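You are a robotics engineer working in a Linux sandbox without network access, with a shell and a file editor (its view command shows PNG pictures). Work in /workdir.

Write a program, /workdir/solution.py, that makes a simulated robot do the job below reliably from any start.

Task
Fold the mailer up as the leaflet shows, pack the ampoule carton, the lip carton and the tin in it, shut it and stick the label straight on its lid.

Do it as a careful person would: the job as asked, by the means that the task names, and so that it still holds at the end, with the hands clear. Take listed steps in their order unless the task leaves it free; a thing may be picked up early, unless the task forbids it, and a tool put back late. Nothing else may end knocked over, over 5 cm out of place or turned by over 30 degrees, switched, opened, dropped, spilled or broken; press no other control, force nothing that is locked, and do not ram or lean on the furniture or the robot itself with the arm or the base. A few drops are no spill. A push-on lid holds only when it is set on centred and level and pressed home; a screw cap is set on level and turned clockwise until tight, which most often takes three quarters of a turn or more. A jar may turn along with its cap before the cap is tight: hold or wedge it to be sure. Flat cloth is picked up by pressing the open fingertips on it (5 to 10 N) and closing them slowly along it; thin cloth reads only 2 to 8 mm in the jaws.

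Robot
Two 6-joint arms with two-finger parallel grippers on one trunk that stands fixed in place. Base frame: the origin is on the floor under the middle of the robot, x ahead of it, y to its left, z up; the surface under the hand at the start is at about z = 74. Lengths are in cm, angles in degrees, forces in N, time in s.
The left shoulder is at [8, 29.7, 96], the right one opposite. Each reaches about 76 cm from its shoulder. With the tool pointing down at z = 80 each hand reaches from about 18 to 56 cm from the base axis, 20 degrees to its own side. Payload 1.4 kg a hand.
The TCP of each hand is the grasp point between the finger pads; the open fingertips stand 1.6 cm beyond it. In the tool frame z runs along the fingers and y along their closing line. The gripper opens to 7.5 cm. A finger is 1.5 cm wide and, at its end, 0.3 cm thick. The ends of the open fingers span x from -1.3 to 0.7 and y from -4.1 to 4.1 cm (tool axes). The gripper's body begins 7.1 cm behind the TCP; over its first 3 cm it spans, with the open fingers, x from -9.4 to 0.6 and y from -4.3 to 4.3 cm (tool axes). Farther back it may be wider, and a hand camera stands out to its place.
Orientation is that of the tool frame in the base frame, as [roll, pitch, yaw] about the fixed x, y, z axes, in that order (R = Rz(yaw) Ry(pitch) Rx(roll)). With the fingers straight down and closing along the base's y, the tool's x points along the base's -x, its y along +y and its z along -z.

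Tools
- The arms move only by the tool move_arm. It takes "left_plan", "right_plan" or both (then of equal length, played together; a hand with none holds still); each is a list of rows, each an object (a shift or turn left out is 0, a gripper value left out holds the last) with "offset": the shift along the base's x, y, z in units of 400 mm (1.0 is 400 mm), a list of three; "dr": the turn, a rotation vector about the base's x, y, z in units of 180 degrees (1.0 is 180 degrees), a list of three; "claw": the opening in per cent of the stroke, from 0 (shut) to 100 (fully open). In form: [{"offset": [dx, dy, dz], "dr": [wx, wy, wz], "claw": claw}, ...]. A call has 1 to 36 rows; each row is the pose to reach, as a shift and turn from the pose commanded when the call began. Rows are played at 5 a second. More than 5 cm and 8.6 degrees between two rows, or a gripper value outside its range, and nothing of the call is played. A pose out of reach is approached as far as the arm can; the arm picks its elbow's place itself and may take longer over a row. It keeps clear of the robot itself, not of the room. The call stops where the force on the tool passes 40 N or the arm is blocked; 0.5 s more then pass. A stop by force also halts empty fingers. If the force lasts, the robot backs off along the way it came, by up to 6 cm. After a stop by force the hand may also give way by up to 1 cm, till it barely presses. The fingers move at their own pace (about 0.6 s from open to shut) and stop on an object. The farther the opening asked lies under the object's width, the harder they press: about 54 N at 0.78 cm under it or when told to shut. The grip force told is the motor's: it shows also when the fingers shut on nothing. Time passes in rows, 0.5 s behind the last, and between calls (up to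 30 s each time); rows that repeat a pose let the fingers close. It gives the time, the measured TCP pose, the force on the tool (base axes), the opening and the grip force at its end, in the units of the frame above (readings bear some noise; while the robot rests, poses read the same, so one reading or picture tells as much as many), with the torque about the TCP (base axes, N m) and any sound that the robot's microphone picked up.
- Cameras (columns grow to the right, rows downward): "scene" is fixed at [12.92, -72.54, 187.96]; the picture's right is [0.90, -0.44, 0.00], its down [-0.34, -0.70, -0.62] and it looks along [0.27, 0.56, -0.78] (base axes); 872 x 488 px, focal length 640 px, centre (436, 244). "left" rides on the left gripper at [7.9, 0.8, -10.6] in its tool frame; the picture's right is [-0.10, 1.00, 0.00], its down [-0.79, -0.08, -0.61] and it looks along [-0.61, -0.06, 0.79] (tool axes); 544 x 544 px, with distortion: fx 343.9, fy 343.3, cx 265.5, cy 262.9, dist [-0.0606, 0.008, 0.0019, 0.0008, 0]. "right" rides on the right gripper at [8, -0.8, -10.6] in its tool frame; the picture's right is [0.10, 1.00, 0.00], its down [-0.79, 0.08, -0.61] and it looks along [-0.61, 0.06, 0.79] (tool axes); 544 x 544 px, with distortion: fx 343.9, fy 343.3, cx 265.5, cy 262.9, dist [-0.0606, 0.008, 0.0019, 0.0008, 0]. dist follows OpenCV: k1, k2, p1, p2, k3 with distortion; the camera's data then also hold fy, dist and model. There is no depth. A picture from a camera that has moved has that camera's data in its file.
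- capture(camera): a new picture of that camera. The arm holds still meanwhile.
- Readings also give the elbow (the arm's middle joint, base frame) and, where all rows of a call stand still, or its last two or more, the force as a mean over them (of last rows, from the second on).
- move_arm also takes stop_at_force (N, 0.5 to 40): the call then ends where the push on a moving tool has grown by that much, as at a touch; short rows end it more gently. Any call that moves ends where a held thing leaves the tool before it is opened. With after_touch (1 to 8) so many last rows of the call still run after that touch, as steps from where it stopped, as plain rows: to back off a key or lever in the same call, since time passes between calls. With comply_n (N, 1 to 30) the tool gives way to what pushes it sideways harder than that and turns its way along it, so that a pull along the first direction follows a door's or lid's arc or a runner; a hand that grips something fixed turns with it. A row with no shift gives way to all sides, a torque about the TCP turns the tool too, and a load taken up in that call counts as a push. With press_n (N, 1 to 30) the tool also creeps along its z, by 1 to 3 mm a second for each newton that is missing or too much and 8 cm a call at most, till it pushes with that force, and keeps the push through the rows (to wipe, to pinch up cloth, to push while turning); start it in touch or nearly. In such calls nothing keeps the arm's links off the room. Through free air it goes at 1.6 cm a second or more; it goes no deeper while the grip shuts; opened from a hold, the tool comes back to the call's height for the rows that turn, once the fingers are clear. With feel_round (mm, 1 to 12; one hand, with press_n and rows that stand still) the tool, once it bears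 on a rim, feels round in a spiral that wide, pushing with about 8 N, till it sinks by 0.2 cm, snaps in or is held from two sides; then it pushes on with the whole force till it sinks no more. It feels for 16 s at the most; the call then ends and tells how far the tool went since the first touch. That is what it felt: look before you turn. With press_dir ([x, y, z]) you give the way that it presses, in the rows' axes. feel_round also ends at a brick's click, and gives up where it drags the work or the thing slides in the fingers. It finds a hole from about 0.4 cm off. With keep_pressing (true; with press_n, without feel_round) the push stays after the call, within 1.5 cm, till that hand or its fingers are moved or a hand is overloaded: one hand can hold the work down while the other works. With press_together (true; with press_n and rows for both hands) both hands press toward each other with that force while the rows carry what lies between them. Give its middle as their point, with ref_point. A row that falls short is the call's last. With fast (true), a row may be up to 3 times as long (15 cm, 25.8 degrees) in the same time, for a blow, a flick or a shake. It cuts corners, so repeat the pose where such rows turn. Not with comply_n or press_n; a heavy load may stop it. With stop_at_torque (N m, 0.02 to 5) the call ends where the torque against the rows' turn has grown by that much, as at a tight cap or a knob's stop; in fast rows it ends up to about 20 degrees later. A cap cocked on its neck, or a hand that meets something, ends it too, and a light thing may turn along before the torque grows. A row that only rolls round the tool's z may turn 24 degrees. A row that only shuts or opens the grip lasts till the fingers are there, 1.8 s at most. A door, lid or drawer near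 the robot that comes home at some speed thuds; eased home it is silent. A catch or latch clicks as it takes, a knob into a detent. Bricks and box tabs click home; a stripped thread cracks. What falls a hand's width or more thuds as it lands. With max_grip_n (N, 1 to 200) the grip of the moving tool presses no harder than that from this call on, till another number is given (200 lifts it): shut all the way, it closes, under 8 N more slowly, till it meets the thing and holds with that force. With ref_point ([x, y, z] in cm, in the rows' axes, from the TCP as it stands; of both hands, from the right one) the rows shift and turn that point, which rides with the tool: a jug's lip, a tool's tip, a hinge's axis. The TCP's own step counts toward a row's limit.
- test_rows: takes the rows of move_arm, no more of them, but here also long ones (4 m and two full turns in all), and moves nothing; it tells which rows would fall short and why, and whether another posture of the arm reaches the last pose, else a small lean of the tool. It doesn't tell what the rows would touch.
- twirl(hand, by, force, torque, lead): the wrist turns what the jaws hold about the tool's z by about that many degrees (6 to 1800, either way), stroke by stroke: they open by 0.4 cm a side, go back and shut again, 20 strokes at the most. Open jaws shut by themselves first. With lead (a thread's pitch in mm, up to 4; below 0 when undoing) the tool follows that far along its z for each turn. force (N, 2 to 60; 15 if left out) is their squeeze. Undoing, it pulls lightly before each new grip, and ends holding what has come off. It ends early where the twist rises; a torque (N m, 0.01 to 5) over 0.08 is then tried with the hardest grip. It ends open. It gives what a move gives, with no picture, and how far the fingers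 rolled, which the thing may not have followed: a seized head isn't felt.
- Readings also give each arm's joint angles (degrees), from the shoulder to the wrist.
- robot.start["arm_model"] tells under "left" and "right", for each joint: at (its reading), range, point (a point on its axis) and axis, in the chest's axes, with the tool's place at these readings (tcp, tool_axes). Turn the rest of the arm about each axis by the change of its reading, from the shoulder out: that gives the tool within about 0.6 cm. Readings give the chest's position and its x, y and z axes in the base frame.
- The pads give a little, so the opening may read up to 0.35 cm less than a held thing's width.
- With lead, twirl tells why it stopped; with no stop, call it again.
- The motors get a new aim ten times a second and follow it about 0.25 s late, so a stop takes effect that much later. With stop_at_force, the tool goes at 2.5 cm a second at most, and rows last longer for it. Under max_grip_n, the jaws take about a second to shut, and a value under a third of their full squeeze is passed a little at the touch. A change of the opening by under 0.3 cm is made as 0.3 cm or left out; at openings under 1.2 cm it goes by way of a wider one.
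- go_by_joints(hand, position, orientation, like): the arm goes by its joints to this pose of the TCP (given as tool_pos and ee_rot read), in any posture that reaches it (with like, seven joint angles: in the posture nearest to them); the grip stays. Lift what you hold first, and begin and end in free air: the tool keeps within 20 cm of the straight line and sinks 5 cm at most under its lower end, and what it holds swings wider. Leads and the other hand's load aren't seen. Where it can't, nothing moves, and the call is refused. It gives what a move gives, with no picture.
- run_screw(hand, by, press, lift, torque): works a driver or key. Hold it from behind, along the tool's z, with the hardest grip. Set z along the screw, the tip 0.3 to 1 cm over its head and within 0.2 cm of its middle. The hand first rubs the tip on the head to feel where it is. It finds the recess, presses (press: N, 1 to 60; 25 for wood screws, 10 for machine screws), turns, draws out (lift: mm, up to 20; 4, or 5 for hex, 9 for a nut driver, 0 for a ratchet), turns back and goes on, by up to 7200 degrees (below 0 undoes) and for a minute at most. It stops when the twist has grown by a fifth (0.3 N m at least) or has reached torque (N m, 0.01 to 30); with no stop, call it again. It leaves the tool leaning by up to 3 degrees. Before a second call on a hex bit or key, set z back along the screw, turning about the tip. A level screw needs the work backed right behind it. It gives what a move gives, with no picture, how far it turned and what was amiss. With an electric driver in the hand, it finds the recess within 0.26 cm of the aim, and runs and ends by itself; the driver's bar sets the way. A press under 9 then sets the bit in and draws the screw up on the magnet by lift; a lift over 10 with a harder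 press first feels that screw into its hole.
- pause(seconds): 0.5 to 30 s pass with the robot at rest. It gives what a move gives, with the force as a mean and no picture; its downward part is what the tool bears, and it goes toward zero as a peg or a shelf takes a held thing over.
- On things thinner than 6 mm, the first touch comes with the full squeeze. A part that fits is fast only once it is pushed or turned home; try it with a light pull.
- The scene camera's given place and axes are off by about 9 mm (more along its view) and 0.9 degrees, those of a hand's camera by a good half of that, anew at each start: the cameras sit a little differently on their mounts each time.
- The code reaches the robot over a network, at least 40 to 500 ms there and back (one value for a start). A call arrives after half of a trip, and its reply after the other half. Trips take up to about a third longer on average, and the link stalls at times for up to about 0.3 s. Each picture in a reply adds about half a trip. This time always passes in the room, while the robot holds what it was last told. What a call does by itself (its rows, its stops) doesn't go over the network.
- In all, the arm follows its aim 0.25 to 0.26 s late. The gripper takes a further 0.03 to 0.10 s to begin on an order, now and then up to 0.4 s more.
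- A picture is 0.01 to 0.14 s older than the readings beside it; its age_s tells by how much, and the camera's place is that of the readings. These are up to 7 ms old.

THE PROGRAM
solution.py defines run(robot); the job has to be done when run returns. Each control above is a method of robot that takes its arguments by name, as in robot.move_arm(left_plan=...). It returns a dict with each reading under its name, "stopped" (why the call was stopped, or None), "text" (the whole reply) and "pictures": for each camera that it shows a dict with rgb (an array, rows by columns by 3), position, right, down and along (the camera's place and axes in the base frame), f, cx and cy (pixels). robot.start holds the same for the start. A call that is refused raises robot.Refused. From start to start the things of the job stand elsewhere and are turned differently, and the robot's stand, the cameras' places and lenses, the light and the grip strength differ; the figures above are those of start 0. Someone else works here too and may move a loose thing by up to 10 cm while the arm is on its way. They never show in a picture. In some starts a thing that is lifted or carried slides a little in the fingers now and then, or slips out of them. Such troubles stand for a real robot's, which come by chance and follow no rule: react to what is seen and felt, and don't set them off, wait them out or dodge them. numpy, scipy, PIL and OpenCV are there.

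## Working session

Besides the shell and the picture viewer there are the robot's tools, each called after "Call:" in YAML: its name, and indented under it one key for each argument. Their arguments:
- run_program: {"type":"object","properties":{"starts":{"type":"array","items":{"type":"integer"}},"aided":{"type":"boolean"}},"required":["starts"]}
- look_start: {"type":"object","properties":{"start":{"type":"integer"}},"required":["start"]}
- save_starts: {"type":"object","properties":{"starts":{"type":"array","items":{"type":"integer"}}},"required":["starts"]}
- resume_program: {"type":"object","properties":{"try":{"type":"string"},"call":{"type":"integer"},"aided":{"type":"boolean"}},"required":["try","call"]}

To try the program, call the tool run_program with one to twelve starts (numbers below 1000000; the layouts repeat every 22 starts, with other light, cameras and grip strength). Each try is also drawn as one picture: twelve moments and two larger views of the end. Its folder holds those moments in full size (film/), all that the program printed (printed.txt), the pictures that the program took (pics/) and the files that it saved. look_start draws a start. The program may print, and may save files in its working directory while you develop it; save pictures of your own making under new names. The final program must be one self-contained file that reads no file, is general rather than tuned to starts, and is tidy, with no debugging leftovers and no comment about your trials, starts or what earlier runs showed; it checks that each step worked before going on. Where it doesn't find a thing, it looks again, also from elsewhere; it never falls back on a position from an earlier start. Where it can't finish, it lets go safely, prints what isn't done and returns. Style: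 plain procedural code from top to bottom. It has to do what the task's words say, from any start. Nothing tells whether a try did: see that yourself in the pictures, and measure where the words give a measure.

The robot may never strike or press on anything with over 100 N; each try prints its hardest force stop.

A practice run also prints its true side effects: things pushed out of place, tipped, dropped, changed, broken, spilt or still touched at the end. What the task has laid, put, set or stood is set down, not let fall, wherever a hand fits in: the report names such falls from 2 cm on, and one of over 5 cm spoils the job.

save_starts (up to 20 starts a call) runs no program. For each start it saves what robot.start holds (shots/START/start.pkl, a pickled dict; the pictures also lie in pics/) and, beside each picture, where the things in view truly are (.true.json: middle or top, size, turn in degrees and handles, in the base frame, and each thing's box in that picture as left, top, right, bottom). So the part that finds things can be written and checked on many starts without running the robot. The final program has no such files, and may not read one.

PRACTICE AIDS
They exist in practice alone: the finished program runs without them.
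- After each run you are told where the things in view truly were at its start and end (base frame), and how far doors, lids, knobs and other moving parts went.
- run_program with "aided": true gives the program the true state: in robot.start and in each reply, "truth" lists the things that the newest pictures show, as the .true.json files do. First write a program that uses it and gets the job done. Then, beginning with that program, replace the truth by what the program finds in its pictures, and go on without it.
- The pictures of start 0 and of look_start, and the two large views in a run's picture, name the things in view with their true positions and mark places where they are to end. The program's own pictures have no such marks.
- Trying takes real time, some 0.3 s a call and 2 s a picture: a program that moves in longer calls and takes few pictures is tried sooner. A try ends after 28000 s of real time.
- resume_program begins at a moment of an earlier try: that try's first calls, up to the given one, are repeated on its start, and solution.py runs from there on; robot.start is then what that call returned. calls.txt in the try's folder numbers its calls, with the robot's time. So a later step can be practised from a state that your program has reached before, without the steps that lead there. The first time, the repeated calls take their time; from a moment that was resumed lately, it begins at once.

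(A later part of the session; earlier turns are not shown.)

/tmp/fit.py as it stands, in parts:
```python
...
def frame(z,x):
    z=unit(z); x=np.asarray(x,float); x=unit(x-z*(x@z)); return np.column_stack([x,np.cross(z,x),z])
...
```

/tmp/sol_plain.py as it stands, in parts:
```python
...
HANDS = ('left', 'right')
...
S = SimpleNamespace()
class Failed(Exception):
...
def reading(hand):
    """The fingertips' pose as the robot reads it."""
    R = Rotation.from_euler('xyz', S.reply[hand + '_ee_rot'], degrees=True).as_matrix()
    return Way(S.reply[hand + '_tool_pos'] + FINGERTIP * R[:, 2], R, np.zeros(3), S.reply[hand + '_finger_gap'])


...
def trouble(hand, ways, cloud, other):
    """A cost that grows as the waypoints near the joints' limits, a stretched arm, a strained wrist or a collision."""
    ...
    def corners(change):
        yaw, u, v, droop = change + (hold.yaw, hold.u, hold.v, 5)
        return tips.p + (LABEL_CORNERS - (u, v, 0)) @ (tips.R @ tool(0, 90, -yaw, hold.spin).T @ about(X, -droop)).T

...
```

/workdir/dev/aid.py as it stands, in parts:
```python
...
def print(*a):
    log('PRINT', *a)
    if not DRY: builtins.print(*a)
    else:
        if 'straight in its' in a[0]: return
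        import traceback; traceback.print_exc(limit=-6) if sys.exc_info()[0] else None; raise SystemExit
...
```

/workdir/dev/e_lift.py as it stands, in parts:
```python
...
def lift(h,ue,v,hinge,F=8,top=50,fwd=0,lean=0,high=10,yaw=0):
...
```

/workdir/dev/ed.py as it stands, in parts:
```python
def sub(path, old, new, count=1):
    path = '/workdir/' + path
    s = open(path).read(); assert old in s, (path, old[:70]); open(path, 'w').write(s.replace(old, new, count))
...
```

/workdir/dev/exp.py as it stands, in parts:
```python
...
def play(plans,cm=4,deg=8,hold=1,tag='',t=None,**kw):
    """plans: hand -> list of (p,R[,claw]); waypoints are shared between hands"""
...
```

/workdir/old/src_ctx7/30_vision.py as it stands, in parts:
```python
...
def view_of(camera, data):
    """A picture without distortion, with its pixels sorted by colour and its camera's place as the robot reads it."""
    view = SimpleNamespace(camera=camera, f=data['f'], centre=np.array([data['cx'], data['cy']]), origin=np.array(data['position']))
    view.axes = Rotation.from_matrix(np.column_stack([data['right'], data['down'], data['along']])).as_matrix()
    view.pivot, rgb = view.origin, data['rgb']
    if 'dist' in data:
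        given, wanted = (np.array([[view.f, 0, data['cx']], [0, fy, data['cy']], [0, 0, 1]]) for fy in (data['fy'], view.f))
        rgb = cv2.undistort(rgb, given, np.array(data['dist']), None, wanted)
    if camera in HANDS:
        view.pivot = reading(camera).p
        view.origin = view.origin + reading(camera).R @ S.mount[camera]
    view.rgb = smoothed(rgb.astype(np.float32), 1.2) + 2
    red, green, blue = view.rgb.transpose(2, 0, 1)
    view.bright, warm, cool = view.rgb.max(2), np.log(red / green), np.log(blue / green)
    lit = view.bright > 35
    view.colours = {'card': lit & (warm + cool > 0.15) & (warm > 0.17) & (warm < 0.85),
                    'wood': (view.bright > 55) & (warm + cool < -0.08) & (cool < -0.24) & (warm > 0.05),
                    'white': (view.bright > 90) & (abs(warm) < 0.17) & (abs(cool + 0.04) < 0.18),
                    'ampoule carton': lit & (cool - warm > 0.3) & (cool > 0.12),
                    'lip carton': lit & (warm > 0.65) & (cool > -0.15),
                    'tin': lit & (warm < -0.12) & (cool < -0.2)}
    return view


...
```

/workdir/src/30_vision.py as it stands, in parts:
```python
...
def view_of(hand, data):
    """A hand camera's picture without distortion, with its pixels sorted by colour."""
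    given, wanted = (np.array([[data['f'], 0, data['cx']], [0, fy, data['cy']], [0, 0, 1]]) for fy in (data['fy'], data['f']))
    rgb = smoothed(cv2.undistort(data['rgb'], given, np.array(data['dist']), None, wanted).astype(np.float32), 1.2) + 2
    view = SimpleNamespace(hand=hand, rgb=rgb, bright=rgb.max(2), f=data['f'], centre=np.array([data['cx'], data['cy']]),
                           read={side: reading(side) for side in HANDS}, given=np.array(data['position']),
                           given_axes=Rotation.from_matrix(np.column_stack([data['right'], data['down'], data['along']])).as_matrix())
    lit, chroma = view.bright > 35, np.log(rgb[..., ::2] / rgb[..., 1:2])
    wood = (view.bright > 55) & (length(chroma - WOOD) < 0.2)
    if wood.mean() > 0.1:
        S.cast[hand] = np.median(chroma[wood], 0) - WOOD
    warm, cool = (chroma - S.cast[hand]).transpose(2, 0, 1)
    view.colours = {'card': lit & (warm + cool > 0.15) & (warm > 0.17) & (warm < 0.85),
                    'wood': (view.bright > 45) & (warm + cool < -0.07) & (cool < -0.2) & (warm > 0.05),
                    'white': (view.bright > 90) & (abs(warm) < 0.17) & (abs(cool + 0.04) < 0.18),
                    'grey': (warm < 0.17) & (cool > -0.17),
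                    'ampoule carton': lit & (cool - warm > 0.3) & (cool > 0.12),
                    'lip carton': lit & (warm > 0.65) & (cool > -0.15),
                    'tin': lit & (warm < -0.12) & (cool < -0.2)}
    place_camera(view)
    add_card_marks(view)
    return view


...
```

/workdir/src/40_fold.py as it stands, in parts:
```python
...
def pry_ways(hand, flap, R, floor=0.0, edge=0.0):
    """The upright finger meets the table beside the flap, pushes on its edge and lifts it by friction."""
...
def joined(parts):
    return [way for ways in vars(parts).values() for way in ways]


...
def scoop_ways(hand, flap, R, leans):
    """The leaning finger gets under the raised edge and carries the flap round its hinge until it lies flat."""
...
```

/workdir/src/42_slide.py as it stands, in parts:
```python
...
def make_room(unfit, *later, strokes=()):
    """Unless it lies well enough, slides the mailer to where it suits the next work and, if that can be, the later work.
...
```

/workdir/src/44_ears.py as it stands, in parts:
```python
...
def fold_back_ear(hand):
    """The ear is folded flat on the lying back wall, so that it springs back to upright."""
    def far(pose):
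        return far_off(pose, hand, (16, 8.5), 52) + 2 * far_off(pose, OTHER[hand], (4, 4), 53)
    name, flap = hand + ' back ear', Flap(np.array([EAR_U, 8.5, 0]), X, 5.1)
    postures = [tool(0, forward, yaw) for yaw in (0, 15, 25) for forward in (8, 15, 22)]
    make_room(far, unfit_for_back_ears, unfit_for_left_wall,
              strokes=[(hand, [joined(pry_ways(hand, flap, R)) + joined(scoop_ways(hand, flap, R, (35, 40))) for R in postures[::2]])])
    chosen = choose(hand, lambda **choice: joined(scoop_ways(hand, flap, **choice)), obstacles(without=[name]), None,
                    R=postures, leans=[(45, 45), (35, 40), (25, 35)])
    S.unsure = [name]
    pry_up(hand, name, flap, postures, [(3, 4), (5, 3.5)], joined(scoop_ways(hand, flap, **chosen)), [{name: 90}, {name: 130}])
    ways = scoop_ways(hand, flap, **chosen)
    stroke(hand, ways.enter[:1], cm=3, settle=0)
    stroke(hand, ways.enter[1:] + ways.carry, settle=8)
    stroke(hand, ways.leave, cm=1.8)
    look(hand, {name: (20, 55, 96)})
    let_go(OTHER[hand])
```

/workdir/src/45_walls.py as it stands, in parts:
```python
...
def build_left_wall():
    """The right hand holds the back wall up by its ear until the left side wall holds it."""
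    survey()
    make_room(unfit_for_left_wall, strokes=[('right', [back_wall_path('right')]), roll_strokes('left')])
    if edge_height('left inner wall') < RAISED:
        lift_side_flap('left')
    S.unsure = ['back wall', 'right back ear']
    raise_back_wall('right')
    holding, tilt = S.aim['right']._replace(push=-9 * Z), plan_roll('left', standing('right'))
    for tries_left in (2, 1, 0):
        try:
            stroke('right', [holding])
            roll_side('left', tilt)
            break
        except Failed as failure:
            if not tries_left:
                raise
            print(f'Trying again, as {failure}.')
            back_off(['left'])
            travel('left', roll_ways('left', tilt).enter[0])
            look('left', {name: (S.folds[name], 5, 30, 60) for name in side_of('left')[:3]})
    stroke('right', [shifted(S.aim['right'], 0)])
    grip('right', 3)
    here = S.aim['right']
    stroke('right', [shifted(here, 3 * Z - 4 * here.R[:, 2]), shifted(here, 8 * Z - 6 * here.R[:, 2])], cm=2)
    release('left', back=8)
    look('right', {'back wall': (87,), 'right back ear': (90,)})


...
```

```bash
cd /workdir; cat src/55_lid.py src/60_label.py; cat dev/ed.py
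```

```text
# ---------------------------------------------------------------- the lid

LID = TUCK_V - LID_V
LID_PARTS = ['lid', 'tuck flap', 'left wing', 'right wing']


def lid_lean():
    """By how many degrees the lid leans forward from upright."""
    return S.folds['back wall'] + S.folds['lid'] - 90


def on_lid(hand, angle, place, R, gap=0.0, down=0.0, finger=None):
    """A waypoint that is given for the upright lid, from its hinge, and has turned forward with it by this angle."""
    turn = about(X, angle)
    return at(hand, lid_hinge() + turn @ place, turn @ R, gap, (0, 0, -down), finger)


def lid_hinge():
    return np.array([0, FLOOR_V + WALL * cos_sin(np.clip(S.folds['back wall'], 86, 91))[0], WALL + CARD / 2])


def hold_lid(hand, avoid):
    """Takes the standing lid from the side, across its flat wing, and sets it upright."""
    def make(lean, s):
        R = tool(lean, spin=90)
        return [on_lid(hand, angle, (7.6, 0, s) - back * R[:, 2], R, gap)
                for angle, back, gap in ((lid_lean(), 9.5, 4.5), (lid_lean(), 0, 4.5), (0, 0, 0))]
    cloud = obstacles(without=['lid', hand + ' wing'], sweeps=[{'tuck flap': angle} for angle in (65, 95, 125)])
    chosen = choose(hand, make, cloud, swept(OTHER[hand], avoid), lean=(62, 66, 58), s=(4.6, 5.2))
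    arrive({hand: make(**chosen)[0], OTHER[hand]: avoid[0]})
    look(hand)
    ways = make(**chosen)
    stroke(hand, ways[:2], cm=2.5)
    pinch(hand, 'lid')
    stroke(hand, ways[2:])
    S.folds['lid'] -= lid_lean()


def lid_flap_ways(hand, name, lean, along, end=128):
    """The tuck flap is creased only so far that it still springs against the front wall, which keeps the lid shut."""
    if name == 'tuck flap':
        return pinch_fold_ways(hand, lid_hinge() + (along, 0, LID), Z, -Y, tool(lean, spin=90), 5.1, S.folds[name], end)
    return pinch_fold_ways(hand, lid_hinge() + (WING_U + 0.2, 0, along), X, -Y, tool(lean, spin=90), 3.7, S.folds[name], depth=2)


def plan_lid_flap(hand, name):
    choices = dict(lean=(52, 60, 45), along=(1, 3)) if name == 'tuck flap' else dict(lean=(60, 64, 57), along=(4.6, 5.2))
    cloud = obstacles(without=[name, 'lid', hand + ' wing'])
    return choose(hand, lambda **choice: joined(lid_flap_ways(hand, name, **choice)), cloud, None, **choices)


def fold_lid_flap(hand, name, pressed=0.0, **options):
    """Gives back the waypoints that let the flap go."""
    chosen = plan_lid_flap(hand, name)
    travel(hand, lid_flap_ways(hand, name, **chosen).enter[0])
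    look(hand)
    ways = lid_flap_ways(hand, name, **chosen, **options)
    pinch_fold(hand, ways, pressed)
    if pressed and not 0.36 < reading(hand).gap < 1.2:
        raise Failed(f'the {name} did not fold over')
    return ways.leave


def fold_lid_flaps():
    """The right hand keeps hold of its wing, so as to steady the lid. Gives back the waypoints that let it go."""
    hold_lid('left', joined(lid_flap_ways('right', 'tuck flap', **plan_lid_flap('right', 'tuck flap'))))
    for end in (128, 134, 140):
        if S.folds['tuck flap'] < 54:
            stroke('right', fold_lid_flap('right', 'tuck flap', end=end))
            look('right', {'tuck flap': (62, 0, 30)})
    if S.folds['tuck flap'] < 48:
        raise Failed('the tuck flap did not take its crease')
    leave = fold_lid_flap('right', 'right wing', 0.4)
    S.folds['right wing'] = 172
    grip('left', 3.5)
    stroke('left', [shifted(S.aim['left'], -9.5 * S.aim['left'].R[:, 2])], cm=2.5, settle=0)
    stroke('left', fold_lid_flap('left', 'left wing', 1.2), max_grip_n=200)
    look('left', {'left wing': (95,)})
    return leave


def shutting_ways(hand, lean, u):
    """The open fingers sit over the lid's front corner and carry it down; one then presses the lid home."""
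    def astride(angle, deep, force=0.0, behind=0.0):
        R = about(X, -min(angle + 8, 28)) @ tool(np.interp(angle, (0, 30), (lean, 20)), spin=90)
        gap = 3.9 / abs(R[1, 1])
        down = deep + gap * abs(R[2, 1]) - 0.5 * abs(R[2, 0])
        return on_lid(hand, angle, (u, CARD / 2 + behind, LID - down), R, gap + 0.3 * behind, force, Y)

    def on_top(angle, force, up=0.0):
        return on_lid(hand, angle, (u, CARD / 2 + 0.2 + up, 7.4), about(X, -7 - angle) @ tool(20, spin=90), 4.4, force, Y)
    first = np.clip(lid_lean(), 0, 52)
    return SimpleNamespace(
        over=[astride(first, -5, 0, 1.3), astride(first, -2, 0, 1.3), astride(first, -0.5, 3, 1.3)],
        enter=[astride(first, 0.7, 6, 0.7), astride(first, 1.7, 7)],
        carry=[astride(angle, np.interp(angle, (58, 68), (1.8, 1)), np.interp(angle, (15, 35), (6, 3.5)))
               for angle in (5, 15, 25, 35, 45, 52, 58, 63, 68) if angle > first],
        press=[on_top(70, 7), on_top(76, 8), on_top(83, 8), on_top(90, 10), on_top(90, 16)],
        leave=[on_top(90, 6), on_top(90, 0), on_top(90, 0, 1.5), on_top(90, 0, 8)])


def shut_lid(leave):
    chosen = choose('left', lambda **choice: joined(shutting_ways('left', **choice)),
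                    obstacles(without=[*LID_PARTS, 'front wall']), None, lean=(35, 25, 45), u=(2, 4))
    travel('left', shutting_ways('left', **chosen).over[0])
    look('left')
    ways = shutting_ways('left', **chosen)
    stroke('left', ways.over + ways.enter, cm=0.8)
    if leave:
        stroke('right', leave, max_grip_n=200)
        S.folds['right wing'] = 98
    S.unsure = ['lid']
    stroke('left', ways.carry + ways.press, cm=0.8, degrees=4, settle=4)
    stroke('left', ways.leave)
    S.folds.update({'lid': 91, 'tuck flap': 90, 'left wing': 93})
    look('left', {'lid': (91, 70, 45)})


def shut_next():
    """Folds the lid's flaps if they need it, and shuts the lid. Tells whether that was still to do."""
    if lid_lean() > 78:
        return False
    flaps_folded = S.folds['tuck flap'] > 42 and min(S.folds['left wing'], S.folds['right wing']) > 72
    make_room(unfit_for_lid)
    S.unsure = LID_PARTS if lid_lean() < 45 else ['lid']
    shut_lid([] if flaps_folded else fold_lid_flaps())
    return True


# ---------------------------------------------------------------- the label

LABEL_U, LID_TOP = 2.1, WALL + CARD
# How the right hand holds the label by its faces: its yaw and spin, and the fingertips' place on the label.
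Hold = namedtuple('Hold', 'yaw spin u v')


def at_label(pose, height, hold, tilt, gap, ahead=0.0, back=0.0, finger=None):
    R = about(X, -tilt) @ tool(0, 90, -hold.yaw, hold.spin)
    level = R[:, 2] * (1, 1, 0)
    return at('right', (hold.u, hold.v + ahead, height) - back * level / length(level), R, gap, finger=finger, pose=pose)


def label_taking_ways(hold, tilt):
    """The lower finger goes in under the label and lifts its end; only then does the upper one come down on it."""
    under = -0.8 - 1.7 * np.tan(np.radians(tilt))
    return [at_label(S.places['label'], FEEDER_TOP + up, hold, tilt, gap, ahead, back, -Z) for gap, ahead, back, up in
            ((5, 0, 3.5, under), (5, 0, 0, under), (3, 0, 0, 0.2), (0, 0, 0, 0.5), (0, 1.5, 0, 6))]


def label_place():
    return np.array([*placed(S.mailer, (LABEL_U, 0, 0))[:2], S.mailer[2]])


def label_laying_ways(hold, tilt):
    """The label's far edge meets the lid first, and the fingers come down in an arc about it."""
    def way(angle, gap=0.0, back=0.0, up=0.0):
        c, s = np.multiply(cos_sin(angle), LABEL_HALF[1] - hold.v)
        return at_label(label_place(), LID_TOP + s + up, hold, tilt, gap, LABEL_HALF[1] - hold.v - c, back)
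    return SimpleNamespace(over=[way(tilt + 5, up=3), way(tilt + 5, up=1.3)], down=[way(angle) for angle in np.linspace(tilt + 5, 7, 6)],
                           leave=[way(7, 1), way(7, 1, 3), way(7, 1, 3, 6)])


def plan_label_laying(hold):
    cloud = obstacles(without=['lid', 'label'])
    return min((trouble('right', joined(label_laying_ways(hold, tilt)), cloud, None) + 0.08 * tilt, tilt) for tilt in (30, 40, 50))


def sight_label():
    """Looks from close by where the label is, and whether its end is free."""
    for _ in range(3):
        before = S.places['label']

        def watching(forward, back):
            return [at('right', (0, -back, 17), tool(0, forward), FULL_GAP, pose=(*before[:2], -90))]
        chosen = choose('right', watching, obstacles(), None, forward=(0, 10, 20), back=(6, 9))
        arrive({'right': watching(**chosen)[0], 'left': parked('left', 0)})
        view = picture('right')
        if not find_label([view]):
            raise Failed('the label is no longer where it was')
        if length(S.places['label'][:2] - before[:2]) < 3:
            break
    if find_feeder(view) and length(S.places['feeder'][:2] - S.places['label'][:2]) < LABEL_FED - 1.2:
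        raise Failed('the label does not stand out from the feeder')


def take_label():
    """Pinches the end of the label that stands out from the feeder and peels it off."""
    sight_label()
    cloud, options = obstacles(without=['label', 'feeder']), []
    for yaw, spin in product((0, 20, -20, 40, -40), (90, -90)):
        hold = Hold(yaw, spin, 1.7 * cos_sin(yaw)[1], 1.4 - LABEL_HALF[1])
        cost, tilt = min((trouble('right', label_taking_ways(hold, tilt), cloud, None) + 0.15 * max(tilt, 22), tilt) for tilt in (15, 22, 30, 40))
        options.append((cost + plan_label_laying(hold)[0] + 0.03 * abs(yaw), hold, tilt))
    _, hold, tilt = min(options)
    ways = label_taking_ways(hold, tilt)
    travel('right', ways[0])
    stroke('right', ways[1:2])
    stroke('right', ways[2:4], cm=0.6, settle=3, max_grip_n=200)
    S.held['right'], S.taken_along = hold, ways
    stroke('right', ways[4:], carrying=True)
    if find_label([picture('right')]):
        forget_load('right')
        raise Failed('the label stayed on the feeder')
    S.load['right'] = np.array([(-1.5, 0, 4, 2), (1.5, 0, 4, 2)])


def label_in_hand(view, hold):
    """The hold that a picture of the label in the right hand shows, or None. The label droops a little."""
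    tips, spread = as_true('right', reading('right')), np.array([6, 0.6, 0.6, 5])

    def corners(change):
        yaw, u, v, droop = change + (hold.yaw, hold.u, hold.v, 5)
        return tips.p + (LABEL_CORNERS - (u, v, 0)) @ (tips.R @ tool(0, 90, -yaw, hold.spin).T @ about(X, -droop)).T

    def misses(change, pixels):
        return misses_of(view, corners(change), pixels)
    for patch in patches(view.colours['white'], 600, 4):
        pixels = own_outline(view, patch)
        pixels = pixels[misses(np.zeros(4), pixels) < 60]
        if len(pixels) > 80:
            change = least_squares(lambda change: np.r_[misses(change, pixels), 4 * change / spread], np.zeros(4),
                                   x_scale=spread, loss='soft_l1').x
            if (abs(misses(change, pixels)) < 4).mean() > 0.6:
                return Hold(hold.yaw + change[0], hold.spin, hold.u + change[1], hold.v + change[2])
    return None


def on_label(u, v, R, up=0.0, force=0.0, gap=0.0):
    return at('left', (-u, v, LID_TOP + dip(R) + up), R, gap, (0, 0, -force), pose=label_place())


def watch_label():
    """The hold that the left hand sees the right one have on the label."""
    def watching(lean, u, v):
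        return [on_label(u, v, tool(lean, 0, 0, 90), 12, gap=FULL_GAP)]
    S.load['right'] = NO_LOAD
    for places in ({'u': (-3, -6), 'v': (3, 5)}, {'u': (-8, -10), 'v': (6, 8)}, {'u': (0, -2), 'v': (7, 9)}):
        travel('left', watching(**choose('left', watching, obstacles(), standing('right'), lean=(10, 20, 30), **places))[0])
        hold = label_in_hand(look('left'), S.held['right'])
        if hold:
            return hold
    forget_load('right')
    raise Failed('the label is not seen in the hand')


def lay_label():
    """The left hand pins the label's far end to the lid while the right hand draws out."""
    def pinning(lean, yaw):
        R = tool(lean, 0, yaw, 90)
        return [on_label(-5, 2.5, R, 7), on_label(0, 2.5, R, 2.5), on_label(0, 2.5, R, 0.7), on_label(0, 2.5, R, 0, 6)]
    tilt = plan_label_laying(S.held['right'])[1]
    park('left')
    travel('right', label_laying_ways(S.held['right'], tilt).over[0], carrying=True)
    ways = label_laying_ways(watch_label(), tilt)
    stroke('right', ways.over, carrying=True)
    chosen = choose('left', pinning, obstacles(without=['lid']), swept('right', ways.down + ways.leave), lean=(25, 35, 45, 55), yaw=(0, -15, -30))
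    travel('left', pinning(**chosen)[0])
    stroke('right', ways.down, cm=0.6)
    stroke('left', pinning(**chosen)[1:3])
    stroke('left', pinning(**chosen)[3:], cm=0.3)
    forget_load('right')
    S.label_laid = True
    stroke('right', ways.leave, cm=0.6)
    stroke('left', pinning(**chosen)[2:0:-1])


def press_label():
    """Dabs the label down all over, and looks whether it lies straight in its place."""
    park('right')
    dabs = ((0.8, 0), (0.3, 0), (0, 0), (0, 3), (0, 7), (0, 7), (0.1, 0), (0.8, 0))
    R = choose('left', lambda R: [on_label(u, v, R, 0, 7) for u, v in product((-2, 2), (-3.3, 3.3))], obstacles(without=['lid']), None,
               R=[tool(lean, 0, 0, 90) for lean in (25, 35, 15)])['R']
    travel('left', on_label(0, 3.3, R, 2.5))
    stroke('left', [on_label(u, v, R, *dab) for u, v in product((0, -2, 2), np.linspace(3.3, -3.3, 6)) for dab in dabs])
    let_go('left')
    travel('left', on_label(-4, 0, tool(10, 0, 0, 90), 12, gap=FULL_GAP))
    view = look('left', {'lid': (91, 70)})
    fits = [fitted_body(view, LABEL_CORNERS + LID_TOP * Z, patch) for patch in patches(view.colours['white'], 600, 4)]
    pose, share = max([(None, 0), *fits], key=lambda pair: pair[1])
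    if share < 0.3 or length(pose[:2] - label_place()[:2]) > 2 or abs(wrap(pose[2] - S.mailer[2], 180)) > 6:
        print('The label is not seen to lie straight in its place.')
    S.label_pressed = True


def label_next():
    """Takes the next step with the label. Tells whether there was one left."""
    if S.label_pressed:
        return False
    if S.label_laid:
        press_label()
    elif S.held:
        lay_label()
    else:
        take_label()
    return True
def sub(path, old, new, count=1):
    path = '/workdir/' + path
    s = open(path).read(); assert old in s, (path, old[:70]); open(path, 'w').write(s.replace(old, new, count))
def between(path, first, last, new):
    """replaces from `first` up to (not including) `last`"""
    path = '/workdir/' + path
    s = open(path).read(); a = s.index(first); b = s.index(last, a) if last else len(s)
    open(path, 'w').write(s[:a] + new + s[b:])
A, M, V, L, F, W, P, D, B, R = ('src/' + n + '.py' for n in '10_arm 20_mailer 30_vision 35_look 40_fold 45_walls 50_pack 55_lid 60_label 70_run'.split())
```

```bash
cd /workdir; cp -r src old/src_ctx20a; python3 - <<'E'
import sys; sys.path.insert(0,'dev')
from ed import *
sub(W, "            if not tries_left:\n", "            if not tries_left or 'left' in S.latched:\n")
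E
cat > dev/wrap.py <<'E'
"""wraps lines over 120 characters at the shallowest bracket level, with visual indent"""
import sys, glob, io, tokenize, ast
W = 120
def candidates(src):
    """per line: list of (column, indent, cost)"""
    out, stack, prev = {}, [], None
    toks = [t for t in tokenize.generate_tokens(io.StringIO(src).readline)]
    lam = 0
    for i, t in enumerate(toks):
        if t.type in (tokenize.NL, tokenize.NEWLINE, tokenize.INDENT, tokenize.DEDENT, tokenize.COMMENT): continue
        if stack and prev and prev.end[0] == t.start[0]:
            kind = None
            if t.string == 'for' and t.type == tokenize.NAME: kind = 0
            elif prev.string == ',' and t.string not in ')]}': kind = 1 if not stack[-1]['infor'] else 9
            elif t.string in ('if', 'else', 'and', 'or') and t.type == tokenize.NAME: kind = 1.5
            elif t.string in ('+', '-') and t.start[1] > prev.end[1] and toks[i + 1].start[1] > t.end[1]: kind = 3
            if kind is not None and kind < 9:
                out.setdefault(t.start[0], []).append((t.start[1], stack[-1]['indent'], kind + 4 * len(stack) + 3 * stack[-1]['small']))
        if t.string == 'for' and stack: stack[-1]['infor'] = True
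        if t.string == 'in' and stack: stack[-1]['infor'] = False
        if t.type == tokenize.OP and t.string in '([{':
            nxt = toks[i + 1]
            indent = t.end[1] if nxt.type != tokenize.NL else toks[i + 2].start[1]
            depth, j = 0, i
            while True:
                if toks[j].type == tokenize.OP: depth += (toks[j].string in '([{') - (toks[j].string in ')]}')
                if depth == 0: break
                j += 1
            small = toks[j].start[0] == t.start[0] and toks[j].start[1] - t.start[1] < 32
            stack.append(dict(indent=indent, infor=False, small=small * 9))
        elif t.type == tokenize.OP and t.string in ')]}': stack.pop()
        prev = t
    return out
for path in sorted(glob.glob('/workdir/src/*.py')):
    src = first = open(path).read(); skip = set()
    while True:
        lines = src.split('\n'); cand = candidates(src)
        todo = [n for n, l in enumerate(lines) if len(l) > W and l not in skip]
        if not todo: break
        n = todo[0]; l = lines[n]
        ok = [(cost + 0.02 * abs(col - 95) + 0.04 * max(ind - 40, 0) + 3 * (len(l) - col < 12), col, ind) for col, ind, cost in cand.get(n + 1, [])
              if len(l[:col].rstrip()) <= W and ind + len(l) - col <= W and col > ind + 8]
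        if not ok or min(ok)[0] > 13.5:
            skip.add(l); print(f'{path[13:]}:{n + 1}:{l}'); continue
        _, col, ind = min(ok)
        lines[n:n + 1] = [l[:col].rstrip(), ' ' * ind + l[col:]]
        src = '\n'.join(lines)
    assert ast.dump(ast.parse(src)) == ast.dump(ast.parse(first))
    if '-w' in sys.argv: open(path, 'w').write(src)
E
python3 dev/wrap.py
```

```text
10_arm.py:169:    """The joint angles of the waypoints, those to command so that the soft joints give their push, and the strain of that.
10_arm.py:292:            patience -= 9 if carrying or not row else 1 if 'left the tool' in stopped else 3 if 'force' in stopped else 5
20_mailer.py:145:    """The balls that the arm fills along these waypoints, as it stands and as it is commanded, with a berth round its wrist."""
20_mailer.py:156:    """For each step, the least room between an arm and the table, the things on it, the robot's body and the other arm."""
20_mailer.py:198:    """The arguments for make whose waypoints are the least trouble, and that trouble. Of each choice the first is liked best."""
30_vision.py:26:                           given_axes=Rotation.from_matrix(np.column_stack([data['right'], data['down'], data['along']])).as_matrix())
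30_vision.py:190:    """The panels' axes and origins, and the camera's place in each panel's frame. A state is the camera's error, the pose and the folds."""
30_vision.py:232:    """For each edge in the picture: how far it lies outside its partner on the model, its weight, and the partner's moves."""
35_look.py:126:    """The points of a patch's outline that may be a convex body's own, and not those of print, glare or what hides it."""
35_look.py:238:    S.room = cv2.distanceTransform(1 - clutter, cv2.DIST_L2, 5) - cv2.distanceTransform(clutter, cv2.DIST_L2, 5) - 0.5 + clutter
40_fold.py:117:    """A shut finger comes down beside the blank, slides into its corner and takes that along, pushing toward the other hand."""
40_fold.py:132:    """The trouble of a drag, where it aims and the hands' postures. It aims a little too far, for the fingers' play in the corners."""
40_fold.py:145:    """The hands take the flat blank between two of its inner corners and slide it toward the target. Tells the pose it should have now."""
40_fold.py:263:    """Lifts a flap's edge off the table while the other hand holds the blank down, clear also of the waypoints that follow."""
40_fold.py:290:# Ways to pry up the front wall: the push, and the hand's lean, yaw and forward tilt at first, in between and for the lift.
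40_fold.py:297:    """The pad of one open finger meets the wall's edge. Rocked on its corner, the finger becomes a ramp under that edge."""
40_fold.py:335:    """The shut fingers carry the raised wall over until it nearly lies on the floor, so that it springs back to upright."""
42_slide.py:72:    """Unless it lies well enough, slides the mailer to where it suits the next work and, if that can be, the later work.
44_ears.py:6:    """Goes along waypoints whose push is a mere direction, never far ahead of the flap, with the force that it is felt to need.
44_ears.py:25:    """One open finger leads a standing flap round its hinge. Both then press it flat at this depth from the hinge, if any."""
44_ears.py:86:              strokes=[(hand, [joined(pry_ways(hand, flap, R)) + joined(scoop_ways(hand, flap, R, (35, 40))) for R in postures[::2]])])
45_walls.py:51:# The hand that rolls a side wall keeps at this place along it, with its fingers tilted forward, clear of the lid's wing.
45_walls.py:76:    """The fingers lie astride the double wall, so low down that the palm comes onto its top. A lean swings their tips outward."""
50_pack.py:19:    """Where these views show one of the goods, in the box or outside it: its pose and the height of its underside; or None."""
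50_pack.py:69:    """The hand, the hold, and the turn and tilt for taking a thing, that are the least trouble from here into the box."""
```

```bash
cd /workdir; python3 - <<'E'
import sys; sys.path.insert(0,'dev')
from ed import *
SL, EA = 'src/42_slide.py', 'src/44_ears.py'
sub(A, '"""The joint angles of the waypoints, those to command so that the soft joints give their push, and the strain of that.',
       '"""The waypoints\' joint angles, those to command so that the soft joints give their push, and the strain of that.')
sub(A, "            patience -= 9 if carrying or not row else 1 if 'left the tool' in stopped else 3 if 'force' in stopped else 5\n",
       "            gravity = 1 if 'left the tool' in stopped else 3 if 'force' in stopped else 5\n            patience -= 9 if carrying or not row else gravity\n".replace('gravity', 'setback'))
sub(M, '"""The balls that the arm fills along these waypoints, as it stands and as it is commanded, with a berth round its wrist."""',
       '"""The balls that the arm fills along these waypoints, truly and as commanded, with a berth round its wrist."""')
sub(M, '"""For each step, the least room between an arm and the table, the things on it, the robot\'s body and the other arm."""',
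       '"""For each step, an arm\'s least room to the table, the things on it, the robot\'s body and the other arm."""')
sub(M, '"""The arguments for make whose waypoints are the least trouble, and that trouble. Of each choice the first is liked best."""',
       '"""The arguments for make whose waypoints are the least trouble, and that trouble. Earlier choices are preferred."""')
sub(V, """    view = SimpleNamespace(hand=hand, rgb=rgb, bright=rgb.max(2), f=data['f'], centre=np.array([data['cx'], data['cy']]),
                           read={side: reading(side) for side in HANDS}, given=np.array(data['position']),
                           given_axes=Rotation.from_matrix(np.column_stack([data['right'], data['down'], data['along']])).as_matrix())
""", """    axes = Rotation.from_matrix(np.column_stack([data['right'], data['down'], data['along']])).as_matrix()
    view = SimpleNamespace(hand=hand, rgb=rgb, bright=rgb.max(2), read={side: reading(side) for side in HANDS},
                           f=data['f'], centre=np.array([data['cx'], data['cy']]),
                           given=np.array(data['position']), given_axes=axes)
""")
sub(V, '"""The panels\' axes and origins, and the camera\'s place in each panel\'s frame. A state is the camera\'s error, the pose and the folds."""',
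       '"""The panels\' axes and origins, and the camera\'s place in each panel\'s frame.\n\n    A state is the camera\'s error, the mailer\'s pose and its folds.\n    """')
sub(V, '"""For each edge in the picture: how far it lies outside its partner on the model, its weight, and the partner\'s moves."""',
       '"""For each edge seen: how far it lies outside its partner on the model, its weight, and the partner\'s moves."""')
sub(L, '"""The points of a patch\'s outline that may be a convex body\'s own, and not those of print, glare or what hides it."""',
       '"""The points of a patch\'s outline that may be a convex body\'s own, not those of print, glare or what hides it."""')
sub(L, "    S.room = cv2.distanceTransform(1 - clutter, cv2.DIST_L2, 5) - cv2.distanceTransform(clutter, cv2.DIST_L2, 5) - 0.5 + clutter\n",
       "    outside, inside = (cv2.distanceTransform(image, cv2.DIST_L2, 5) for image in (1 - clutter, clutter))\n    S.room = outside - inside - 0.5 + clutter\n")
sub(F, '"""A shut finger comes down beside the blank, slides into its corner and takes that along, pushing toward the other hand."""',
       '"""A shut finger comes down beside the blank, slides into a corner and takes it along, against the other hand."""')
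sub(F, '"""The trouble of a drag, where it aims and the hands\' postures. It aims a little too far, for the fingers\' play in the corners."""',
       '"""A drag\'s trouble, its aim and the hands\' postures. It aims a little too far, for the fingers\' play."""')
sub(F, '"""The hands take the flat blank between two of its inner corners and slide it toward the target. Tells the pose it should have now."""',
       '"""The hands slide the flat blank toward the target by two inner corners. Tells the pose it should have now."""')
sub(F, '"""Lifts a flap\'s edge off the table while the other hand holds the blank down, clear also of the waypoints that follow."""',
       '"""Lifts a flap\'s edge while the other hand holds the blank down, clear also of the waypoints that follow."""')
sub(F, "# Ways to pry up the front wall: the push, and the hand's lean, yaw and forward tilt at first, in between and for the lift.",
       "# Ways to pry up the front wall: the push, and the hand's lean, yaw and forward tilt at first, rocked and lifting.")
sub(F, '"""The pad of one open finger meets the wall\'s edge. Rocked on its corner, the finger becomes a ramp under that edge."""',
       '"""The pad of one open finger meets the wall\'s edge. Rocked on its corner, the finger becomes a ramp under it."""')
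sub(F, '"""The shut fingers carry the raised wall over until it nearly lies on the floor, so that it springs back to upright."""',
       '"""The shut fingers carry the raised wall over nearly onto the floor, so that it springs back to upright."""')
sub(SL, '"""Unless it lies well enough, slides the mailer to where it suits the next work and, if that can be, the later work.',
        '"""Unless it lies well enough, slides the mailer to where it suits the next work and, if it can, the later work.')
sub(EA, '"""Goes along waypoints whose push is a mere direction, never far ahead of the flap, with the force that it is felt to need.\n\n    The hand that holds the mailer pushes against it.',
        '"""Goes along waypoints, never far ahead of the flap, with the force that it is felt to need.\n\n    Their push is a mere direction. The hand that holds the mailer pushes against it.')
sub(EA, '"""One open finger leads a standing flap round its hinge. Both then press it flat at this depth from the hinge, if any."""',
        '"""One open finger leads a standing flap round its hinge. With a depth, both then press it flat that far in."""')
sub(EA, """    make_room(far, unfit_for_back_ears, unfit_for_left_wall,
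              strokes=[(hand, [joined(pry_ways(hand, flap, R)) + joined(scoop_ways(hand, flap, R, (35, 40))) for R in postures[::2]])])
""", """    paths = [joined(pry_ways(hand, flap, R)) + joined(scoop_ways(hand, flap, R, (35, 40))) for R in postures[::2]]
    make_room(far, unfit_for_back_ears, unfit_for_left_wall, strokes=[(hand, paths)])
""")
sub(W, "# The hand that rolls a side wall keeps at this place along it, with its fingers tilted forward, clear of the lid's wing.",
       "# The hand that rolls a side wall keeps at this place along it, its fingers tilted forward, clear of the lid's wing.")
sub(W, '"""The fingers lie astride the double wall, so low down that the palm comes onto its top. A lean swings their tips outward."""',
       '"""The fingers lie astride the double wall, so low that the palm is on its top. A lean swings their tips outward."""')
sub(P, '"""Where these views show one of the goods, in the box or outside it: its pose and the height of its underside; or None."""',
       '"""The pose of one of the goods, in the box or outside it, and the height of its underside; or None."""')
sub(P, '"""The hand, the hold, and the turn and tilt for taking a thing, that are the least trouble from here into the box."""',
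       '"""The hand, the hold, the turn and the tilt for taking a thing that are the least trouble on the way to the box."""')
E
cp -r src /tmp/src_pre; python3 dev/wrap.py -w; diff -r /tmp/src_pre src | grep '^>' | cut -c3- | head -230
```

```text
    return np.column_stack([-side * azimuth, second, third, pitch - second - third + 180,
                            90 + side * roll, side * spin])
    return np.stack([root, elbow, joint, joint + tool @ WRIST_TO_TIP],
                    1), np.stack([upper, fore, wrist, turned(error[9:]) @ tool], 1)
    return joints_for(hand, np.array([w.p for w in ways]) - error[6:9],
                      turned(-error[9:]) @ np.array([w.R for w in ways])) - error[:6]
    found = re.findall(r'(left|right) hand out of reach.*?row (\d+).*?short by ([\d.]+) cm and ([\d.]+)',
                       S.reply['text'])
WING = np.array([(WING_U, 12.72), (10.2, 12.85), (11.4, 13.35), (13.05, 14.7), (15.02, 17.3),
                 (15.02, 20.7), (WING_U, 22.85)])
NOTCH = np.array([(-1.15, 0), (-0.95, 0.55), (-0.55, 0.92), (0, 1.05), (0.55, 0.92), (0.95, 0.55),
                  (1.15, 0)]) - (0, LID_V)
        'front wall': Panel('floor', (0, -FLOOR_V), -Y,
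                            np.vstack([rectangle(EAR_U, -EAR_U, -FLOOR_V, -LID_V)[[3, 0, 1, 2]], NOTCH])),
    return Way(placed(pose, np.zeros(3)) + to_base @ place, to_base @ R @ np.diag([1, OUTWARD[hand], 1]),
               to_base @ np.array(push, float), gap)
            clouds += [placed(S.places[name], np.c_[top, np.full(len(top), z)])
                       for z in np.arange(FEEDER_TOP + 0.8, 4, -1.4)]
    own = [np.hypot(np.maximum(ahead, 0), np.maximum(above, 0)) + np.minimum(np.maximum(ahead, above), 0)
           - arm.radii[5:],
    for cost, candidate in sorted(((rough(candidate), candidate) for candidate in candidates),
                                  key=lambda pair: pair[0])[:most]:
    best, least = cheapest(product(*(range(len(values)) for values in choices.values())),
                           lambda ranks: 0.5 * sum(ranks),
        (0, 0, 0), (5, 0, 0), (2, 5, 0), (3, 0, 6), (11, 0, 0), (3, 7, 8), (9, 0, 7), (6, 12, 4),
        (2, 0, 17), (2, 21, 0), (2, 5, 25))]
    given, wanted = (np.array([[data['f'], 0, data['cx']], [0, fy, data['cy']], [0, 0, 1]])
                     for fy in (data['fy'], data['f']))
        outer, inner = (cv2.remap(shade, np.float32(pixels + side * np.array(normals)), None, cv2.INTER_LINEAR)
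                        for side in (2, -2))
    area, white, wood = (np.bincount(around[mask], minlength=count)
                         for mask in (card, view.colours['white'], view.colours['wood']))
    pixels = np.argwhere(cv2.Canny(*(slope.astype(np.int16) for slope in slopes), 60, 110,
                                   L2gradient=True))[::2, ::-1].astype(float)
                rows += [(inside, *p, *along, beyond)
                         for p, inside, beyond in zip(points, panel_at(points + left), panel_at(points - left))
    return SimpleNamespace(panel=rows[:, 0].astype(int), place=rows[:, 1:3], along=rows[:, 3:5],
                           beyond=rows[:, 5].astype(int))
    outward = face[panel, None] * np.cross(np.einsum('nij,nj->ni', axes[panel, :, :2], RIM.along[keep]),
                                           eye[0] - points)
    fit = SimpleNamespace(view=view, slopes=bearing(view.hand, view.read[view.hand]),
                          all_doubt=S.doubt + np.diag(np.r_[np.zeros(24), spread] ** 2))
    contours = cv2.findContours(cv2.morphologyEx(mask, cv2.MORPH_OPEN, disc(thinnest)),
                                cv2.RETR_EXTERNAL, cv2.CHAIN_APPROX_NONE)[0]
    return [c[:, 0].astype(float)
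            for c in sorted(contours, key=cv2.contourArea, reverse=True) if cv2.contourArea(c) > least]
    fits = [least_squares(misses, (*place[:2], yaw), x_scale=(1, 1, 10), loss='soft_l1', max_nfev=20)
            for yaw in (0, 45, 90, 135)]
    pose = least_squares(misses, min(fits, key=lambda fit: fit.cost).x, x_scale=(1, 1, 10),
                         loss='cauchy', max_nfev=20).x
    inside, around = ([(u, v, FEEDER_TOP) for u, v in spots]
                      for spots in (product((-2, 0, 2), (0, 2, 3)), product((-4.3, 4.3), (1, 3, 5.5))))
                light, dark = (np.median(at_pixels(view.bright, projected(view, view.eye, placed(pose, spots))[0]))
                               for spots in (inside, around))
    return np.array([(*np.multiply(cos_sin(angle), wide / 2), z) for angle in range(0, 360, 15)
                     for z in (level, level + high)])
        found += [fitted_body(view, body_of(name, level), patch)
                  for patch in parts + [np.vstack(parts) for _ in parts[1:]]]
    clutter = cv2.morphologyEx(np.uint8((taken > 4 * free) & (ahead > S.edge + 1)), cv2.MORPH_OPEN,
                               np.ones((3, 3), np.uint8))
        arrive({hand: at(hand, (-y, x, z), tool(*posture), FULL_GAP * (hand not in S.held), pose=(0, 0, -90))
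                for hand in HANDS})
                errors = [error for error in (mount_error(view) for view in S.views if view.hand == hand)
                          if error is not None]
CORNER_PAIRS = np.array([np.multiply(pair, (side, 1, 1))[::order] for side, order in product((1, -1), (1, -1))
                         for pair in (
    return (3 * max(abs(pose[0] - x) - 0.3, 0) + 2 * max(BEST_X - 0.5 - pose[0], 0)
            + 0.7 * max(abs(wrap(pose[2] + 90)) - 1, 0)
            + far_off(pose, OTHER[hand], (4, 4), 49) + far_off(pose, hand, (0, -8), 45)
            + 2 * max(2 - blank_room(pose), 0))
    return min((np.array([goal[0] + dx, goal[1] + dy, S.mailer[2] + turn])
                for dx, dy in product(shifts, shifts)), key=cost)
    steps = [(first, 9, 0 * Z), (first, 1.5, 0 * Z), (first, 0, 0 * Z), (first, 0, -4 * Z),
             (tracks[0, k], 0, squeezes[0]),
             *((p, 0, push) for p, push in zip(tracks[:, k], pushes)), (tracks[-1, k], 0, squeezes[-1]),
             (last, 0.2, 0 * Z), (last, 1, 0 * Z)]
        postures[hand], least = least_trouble(hand, lambda **posture: drag_ways(hand, pair, target, **posture),
                                              cloud, other,
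                                              lean=(5, 12, -3, 20), forward=(5, 12, -3, 20, -10, 28),
                                              yaw=(0, 20, 40, 70, -35))
    drags = [(pair, S.mailer + share * (target - S.mailer), 25 * (1 - share))
             for pair, share in product(pairs, (1, 0.6))]
    goal = min(poses, key=lambda pose: unfit_for_front_wall(pose)
               + 0.3 * (unfit_for_back_ears(pose) + unfit_for_left_wall(pose) + askew(pose)))
        return [at(hand, (*place, z + CARD + dip(R)), R, push=share * np.array(push))
                for z, share in ((9, 0), (1.8, 0), (-0.1, 0), (-0.1, 1))]
    chosen = choose(hand, lambda **choice: make(**choice)[3 * tight:], obstacles(sweeps=sweeps),
                    swept(OTHER[hand], avoid, 1.5 * tight),
        return at(hand, flap.hinge + flap.runs * (flap.span + 0.3 + out) + z * Z, R,
                  push=-inward * flap.runs - down * Z)
        lift.append(at(hand, flap.hinge + flap.runs * (0.3 + edge + flap.span * c)
                       + Z * (floor + 0.3 + flap.span * s), R,
    return SimpleNamespace(over=[beside(1.3, 9), beside(1.3, 3)],
                           touch=[beside(1.3, dip(R)), beside(1.3, dip(R) - 0.1, down=6)],
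                           push=[beside(1.3, floor, 2, 4), beside(0, floor, 10, 4), beside(0, floor, 7.5, 3)],
                           lift=lift,
        over=[way(8.2, 9, 0, 0, rocked), way(8.2, 3, 0, 0, rocked), way(8.2, 1.2, 0, 0, first)],
        touch=[way(8.2, 0.1, 0, 0, first), way(8.2, 0, 0, 6, first)],
        return at(hand, place, tool(lean, np.interp(radius, (5, 8), (28, forward)), spin=90),
                  push=force * (s * Y + c * Z))
                           carry=[way(angle, force=angle / 20) for angle in (60, 80, 100, 120, 140, 158, 171)]
                           + [way(171, force=13)],
                           leave=[way(171, force=6), way(150, force=4), way(120, force=2),
                                  way(95), way(80), way(70, 8), way(70, 11)])
    hold_down(OTHER[hand], [(side - u, 3.0) for side in (5, 4, 3) if 7 < side - u < 9.5],
              path + joined(front_wall_fold_ways(hand, **chosen)),
    chosen = choose(hand, make, obstacles(without=['front wall']), swept(OTHER[hand], avoid),
                    u=(3.5, 5, 6.2), lean=(15, 25, 35))
    chosen = choose(hand, make, obstacles(without=side_of(hand)), swept(OTHER[hand], avoid),
                    forward=(28, 24, 20, 34, 15), v=(-0.5, -2))
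    return Way(placed(target, np.zeros(3)) + turn @ (way.p - placed(pose, np.zeros(3))),
               turn @ way.R, turn @ way.push, way.gap)
    held, target = S.aim[hand]._replace(push=-2 * Z), np.r_[target[:2], S.mailer[2]
                                                            + np.clip(wrap(target[2] - S.mailer[2]), -30, 30)]
    outline = np.vstack([along_outline(panel.outline, 3) @ frames[name][0][:, :2].T + frames[name][1]
                         for name, panel in PANELS.items()])
    poses = np.array([*product(np.arange(BEST_X - 2, BEST_X + 6), np.arange(-21, 25, 1.5),
                               (-110, -100, -90, -80, -70))])
        return sum(min(trouble(hand, [moved(way, first, pose) for way in ways], cloud, None) for ways in options)
                   for hand, options in strokes)
            best = cheapest(poses, lambda pose: rough(pose) + min(0.4 * sum(other(pose) for other in later), 4)
                            + askew(pose), hampered, 150)[0]
        return at(hand, hinge + runs * (radius * c + behind * s) + toward * height, R, gap,
                  push * (toward * c - runs * s), toward)
    parts = SimpleNamespace(enter=[off(entry), entry],
                            carry=[way(angle, 1) for angle in np.arange(end, first + 15, -4)[::-1]])
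        parts.leave = [way(150, room=0.3, radius=depth + 0.5), way(130, radius=depth + 0.8),
                       way(110), way(90, behind=1.0)]
    pry_up(hand, name, flap, postures, [(3, 4), (5, 3.5)], joined(scoop_ways(hand, flap, **chosen)),
           [{name: 90}, {name: 130}])
    hold_down(OTHER[hand], [(3, -1), (5, -1), (1, -1)], back_wall_path(hand),
              [{'back wall': angle} for angle in (30, 60, 75, 88)], (0, 0, -8))
    return choose(hand, lambda tilt: joined(roll_ways(hand, tilt)), obstacles(without=side_of(hand)),
                  other, tilt=(28, 24, 20, 15))['tilt']
    ears = [(hand, end) for end in ('front', 'back')
            for hand in HANDS[::-1] if S.folds[f'{hand} {end} ear'] < 68 and not S.latched]
            ((width, 9 - level, 0), (width, 1.2, 0), (width, -0.15, 2), (width + 0.8, 0, 0),
             (width + 0.8, 9.5 - level, 0))]
    return min((trouble(hand, laying_ways(hand, name, hold, turn, tilt), cloud, other)
                + 0.2 * abs(tilt) + 0.25 * abs(wrap(turn, 45)), turn, tilt)
            take = min((trouble(hand, taking_ways(hand, name, pose, bottom, hold, turn, tilt), cloud, None)
                        + 0.6 * abs(tilt), turn, tilt)
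                take = (take[0] + plan_laying(hand, name, hold)[0] + 0.5 * hold[1]
                        + 0.02 * abs(hold[0] - 25), *take[1:])
        arrive({hand: taking_ways(hand, name, pose, bottom, hold, turn, tilt)[0],
                OTHER[hand]: parked(OTHER[hand], FULL_GAP)})
    S.load[hand] = np.c_[np.outer(np.linspace(-1, 1, 3) * (long - wide) / 2 - hold[1], about(Y, hold[0])[:, 0]),
                         np.full(3, wide / 2)]
    return pinch_fold_ways(hand, lid_hinge() + (WING_U + 0.2, 0, along), X, -Y, tool(lean, spin=90),
                           3.7, S.folds[name], depth=2)
    choices = dict(lean=(52, 60, 45),
                   along=(1, 3)) if name == 'tuck flap' else dict(lean=(60, 64, 57), along=(4.6, 5.2))
        return on_lid(hand, angle, (u, CARD / 2 + 0.2 + up, 7.4), about(X, -7 - angle) @ tool(20, spin=90),
                      4.4, force, Y)
    return at('right', (hold.u, hold.v + ahead, height) - back * level / length(level), R, gap,
              finger=finger, pose=pose)
    return SimpleNamespace(over=[way(tilt + 5, up=3), way(tilt + 5, up=1.3)],
                           down=[way(angle) for angle in np.linspace(tilt + 5, 7, 6)],
    return min((trouble('right', joined(label_laying_ways(hold, tilt)), cloud, None) + 0.08 * tilt, tilt)
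               for tilt in (30, 40, 50))
        cost, tilt = min((trouble('right', label_taking_ways(hold, tilt), cloud, None) + 0.15 * max(tilt, 22), tilt)
                         for tilt in (15, 22, 30, 40))
        travel('left', watching(**choose('left', watching, obstacles(), standing('right'),
                                         lean=(10, 20, 30), **places))[0])
    chosen = choose('left', pinning, obstacles(without=['lid']), swept('right', ways.down + ways.leave),
                    lean=(25, 35, 45, 55), yaw=(0, -15, -30))
    R = choose('left', lambda R: [on_label(u, v, R, 0, 7) for u, v in product((-2, 2), (-3.3, 3.3))],
               obstacles(without=['lid']), None,
    S.error, S.mount, S.cast, S.load, S.bears_at = (dict.fromkeys(HANDS, value)
                                                    for value in (NO_ERROR, np.zeros(3), np.zeros(2), NO_LOAD, 0))
```

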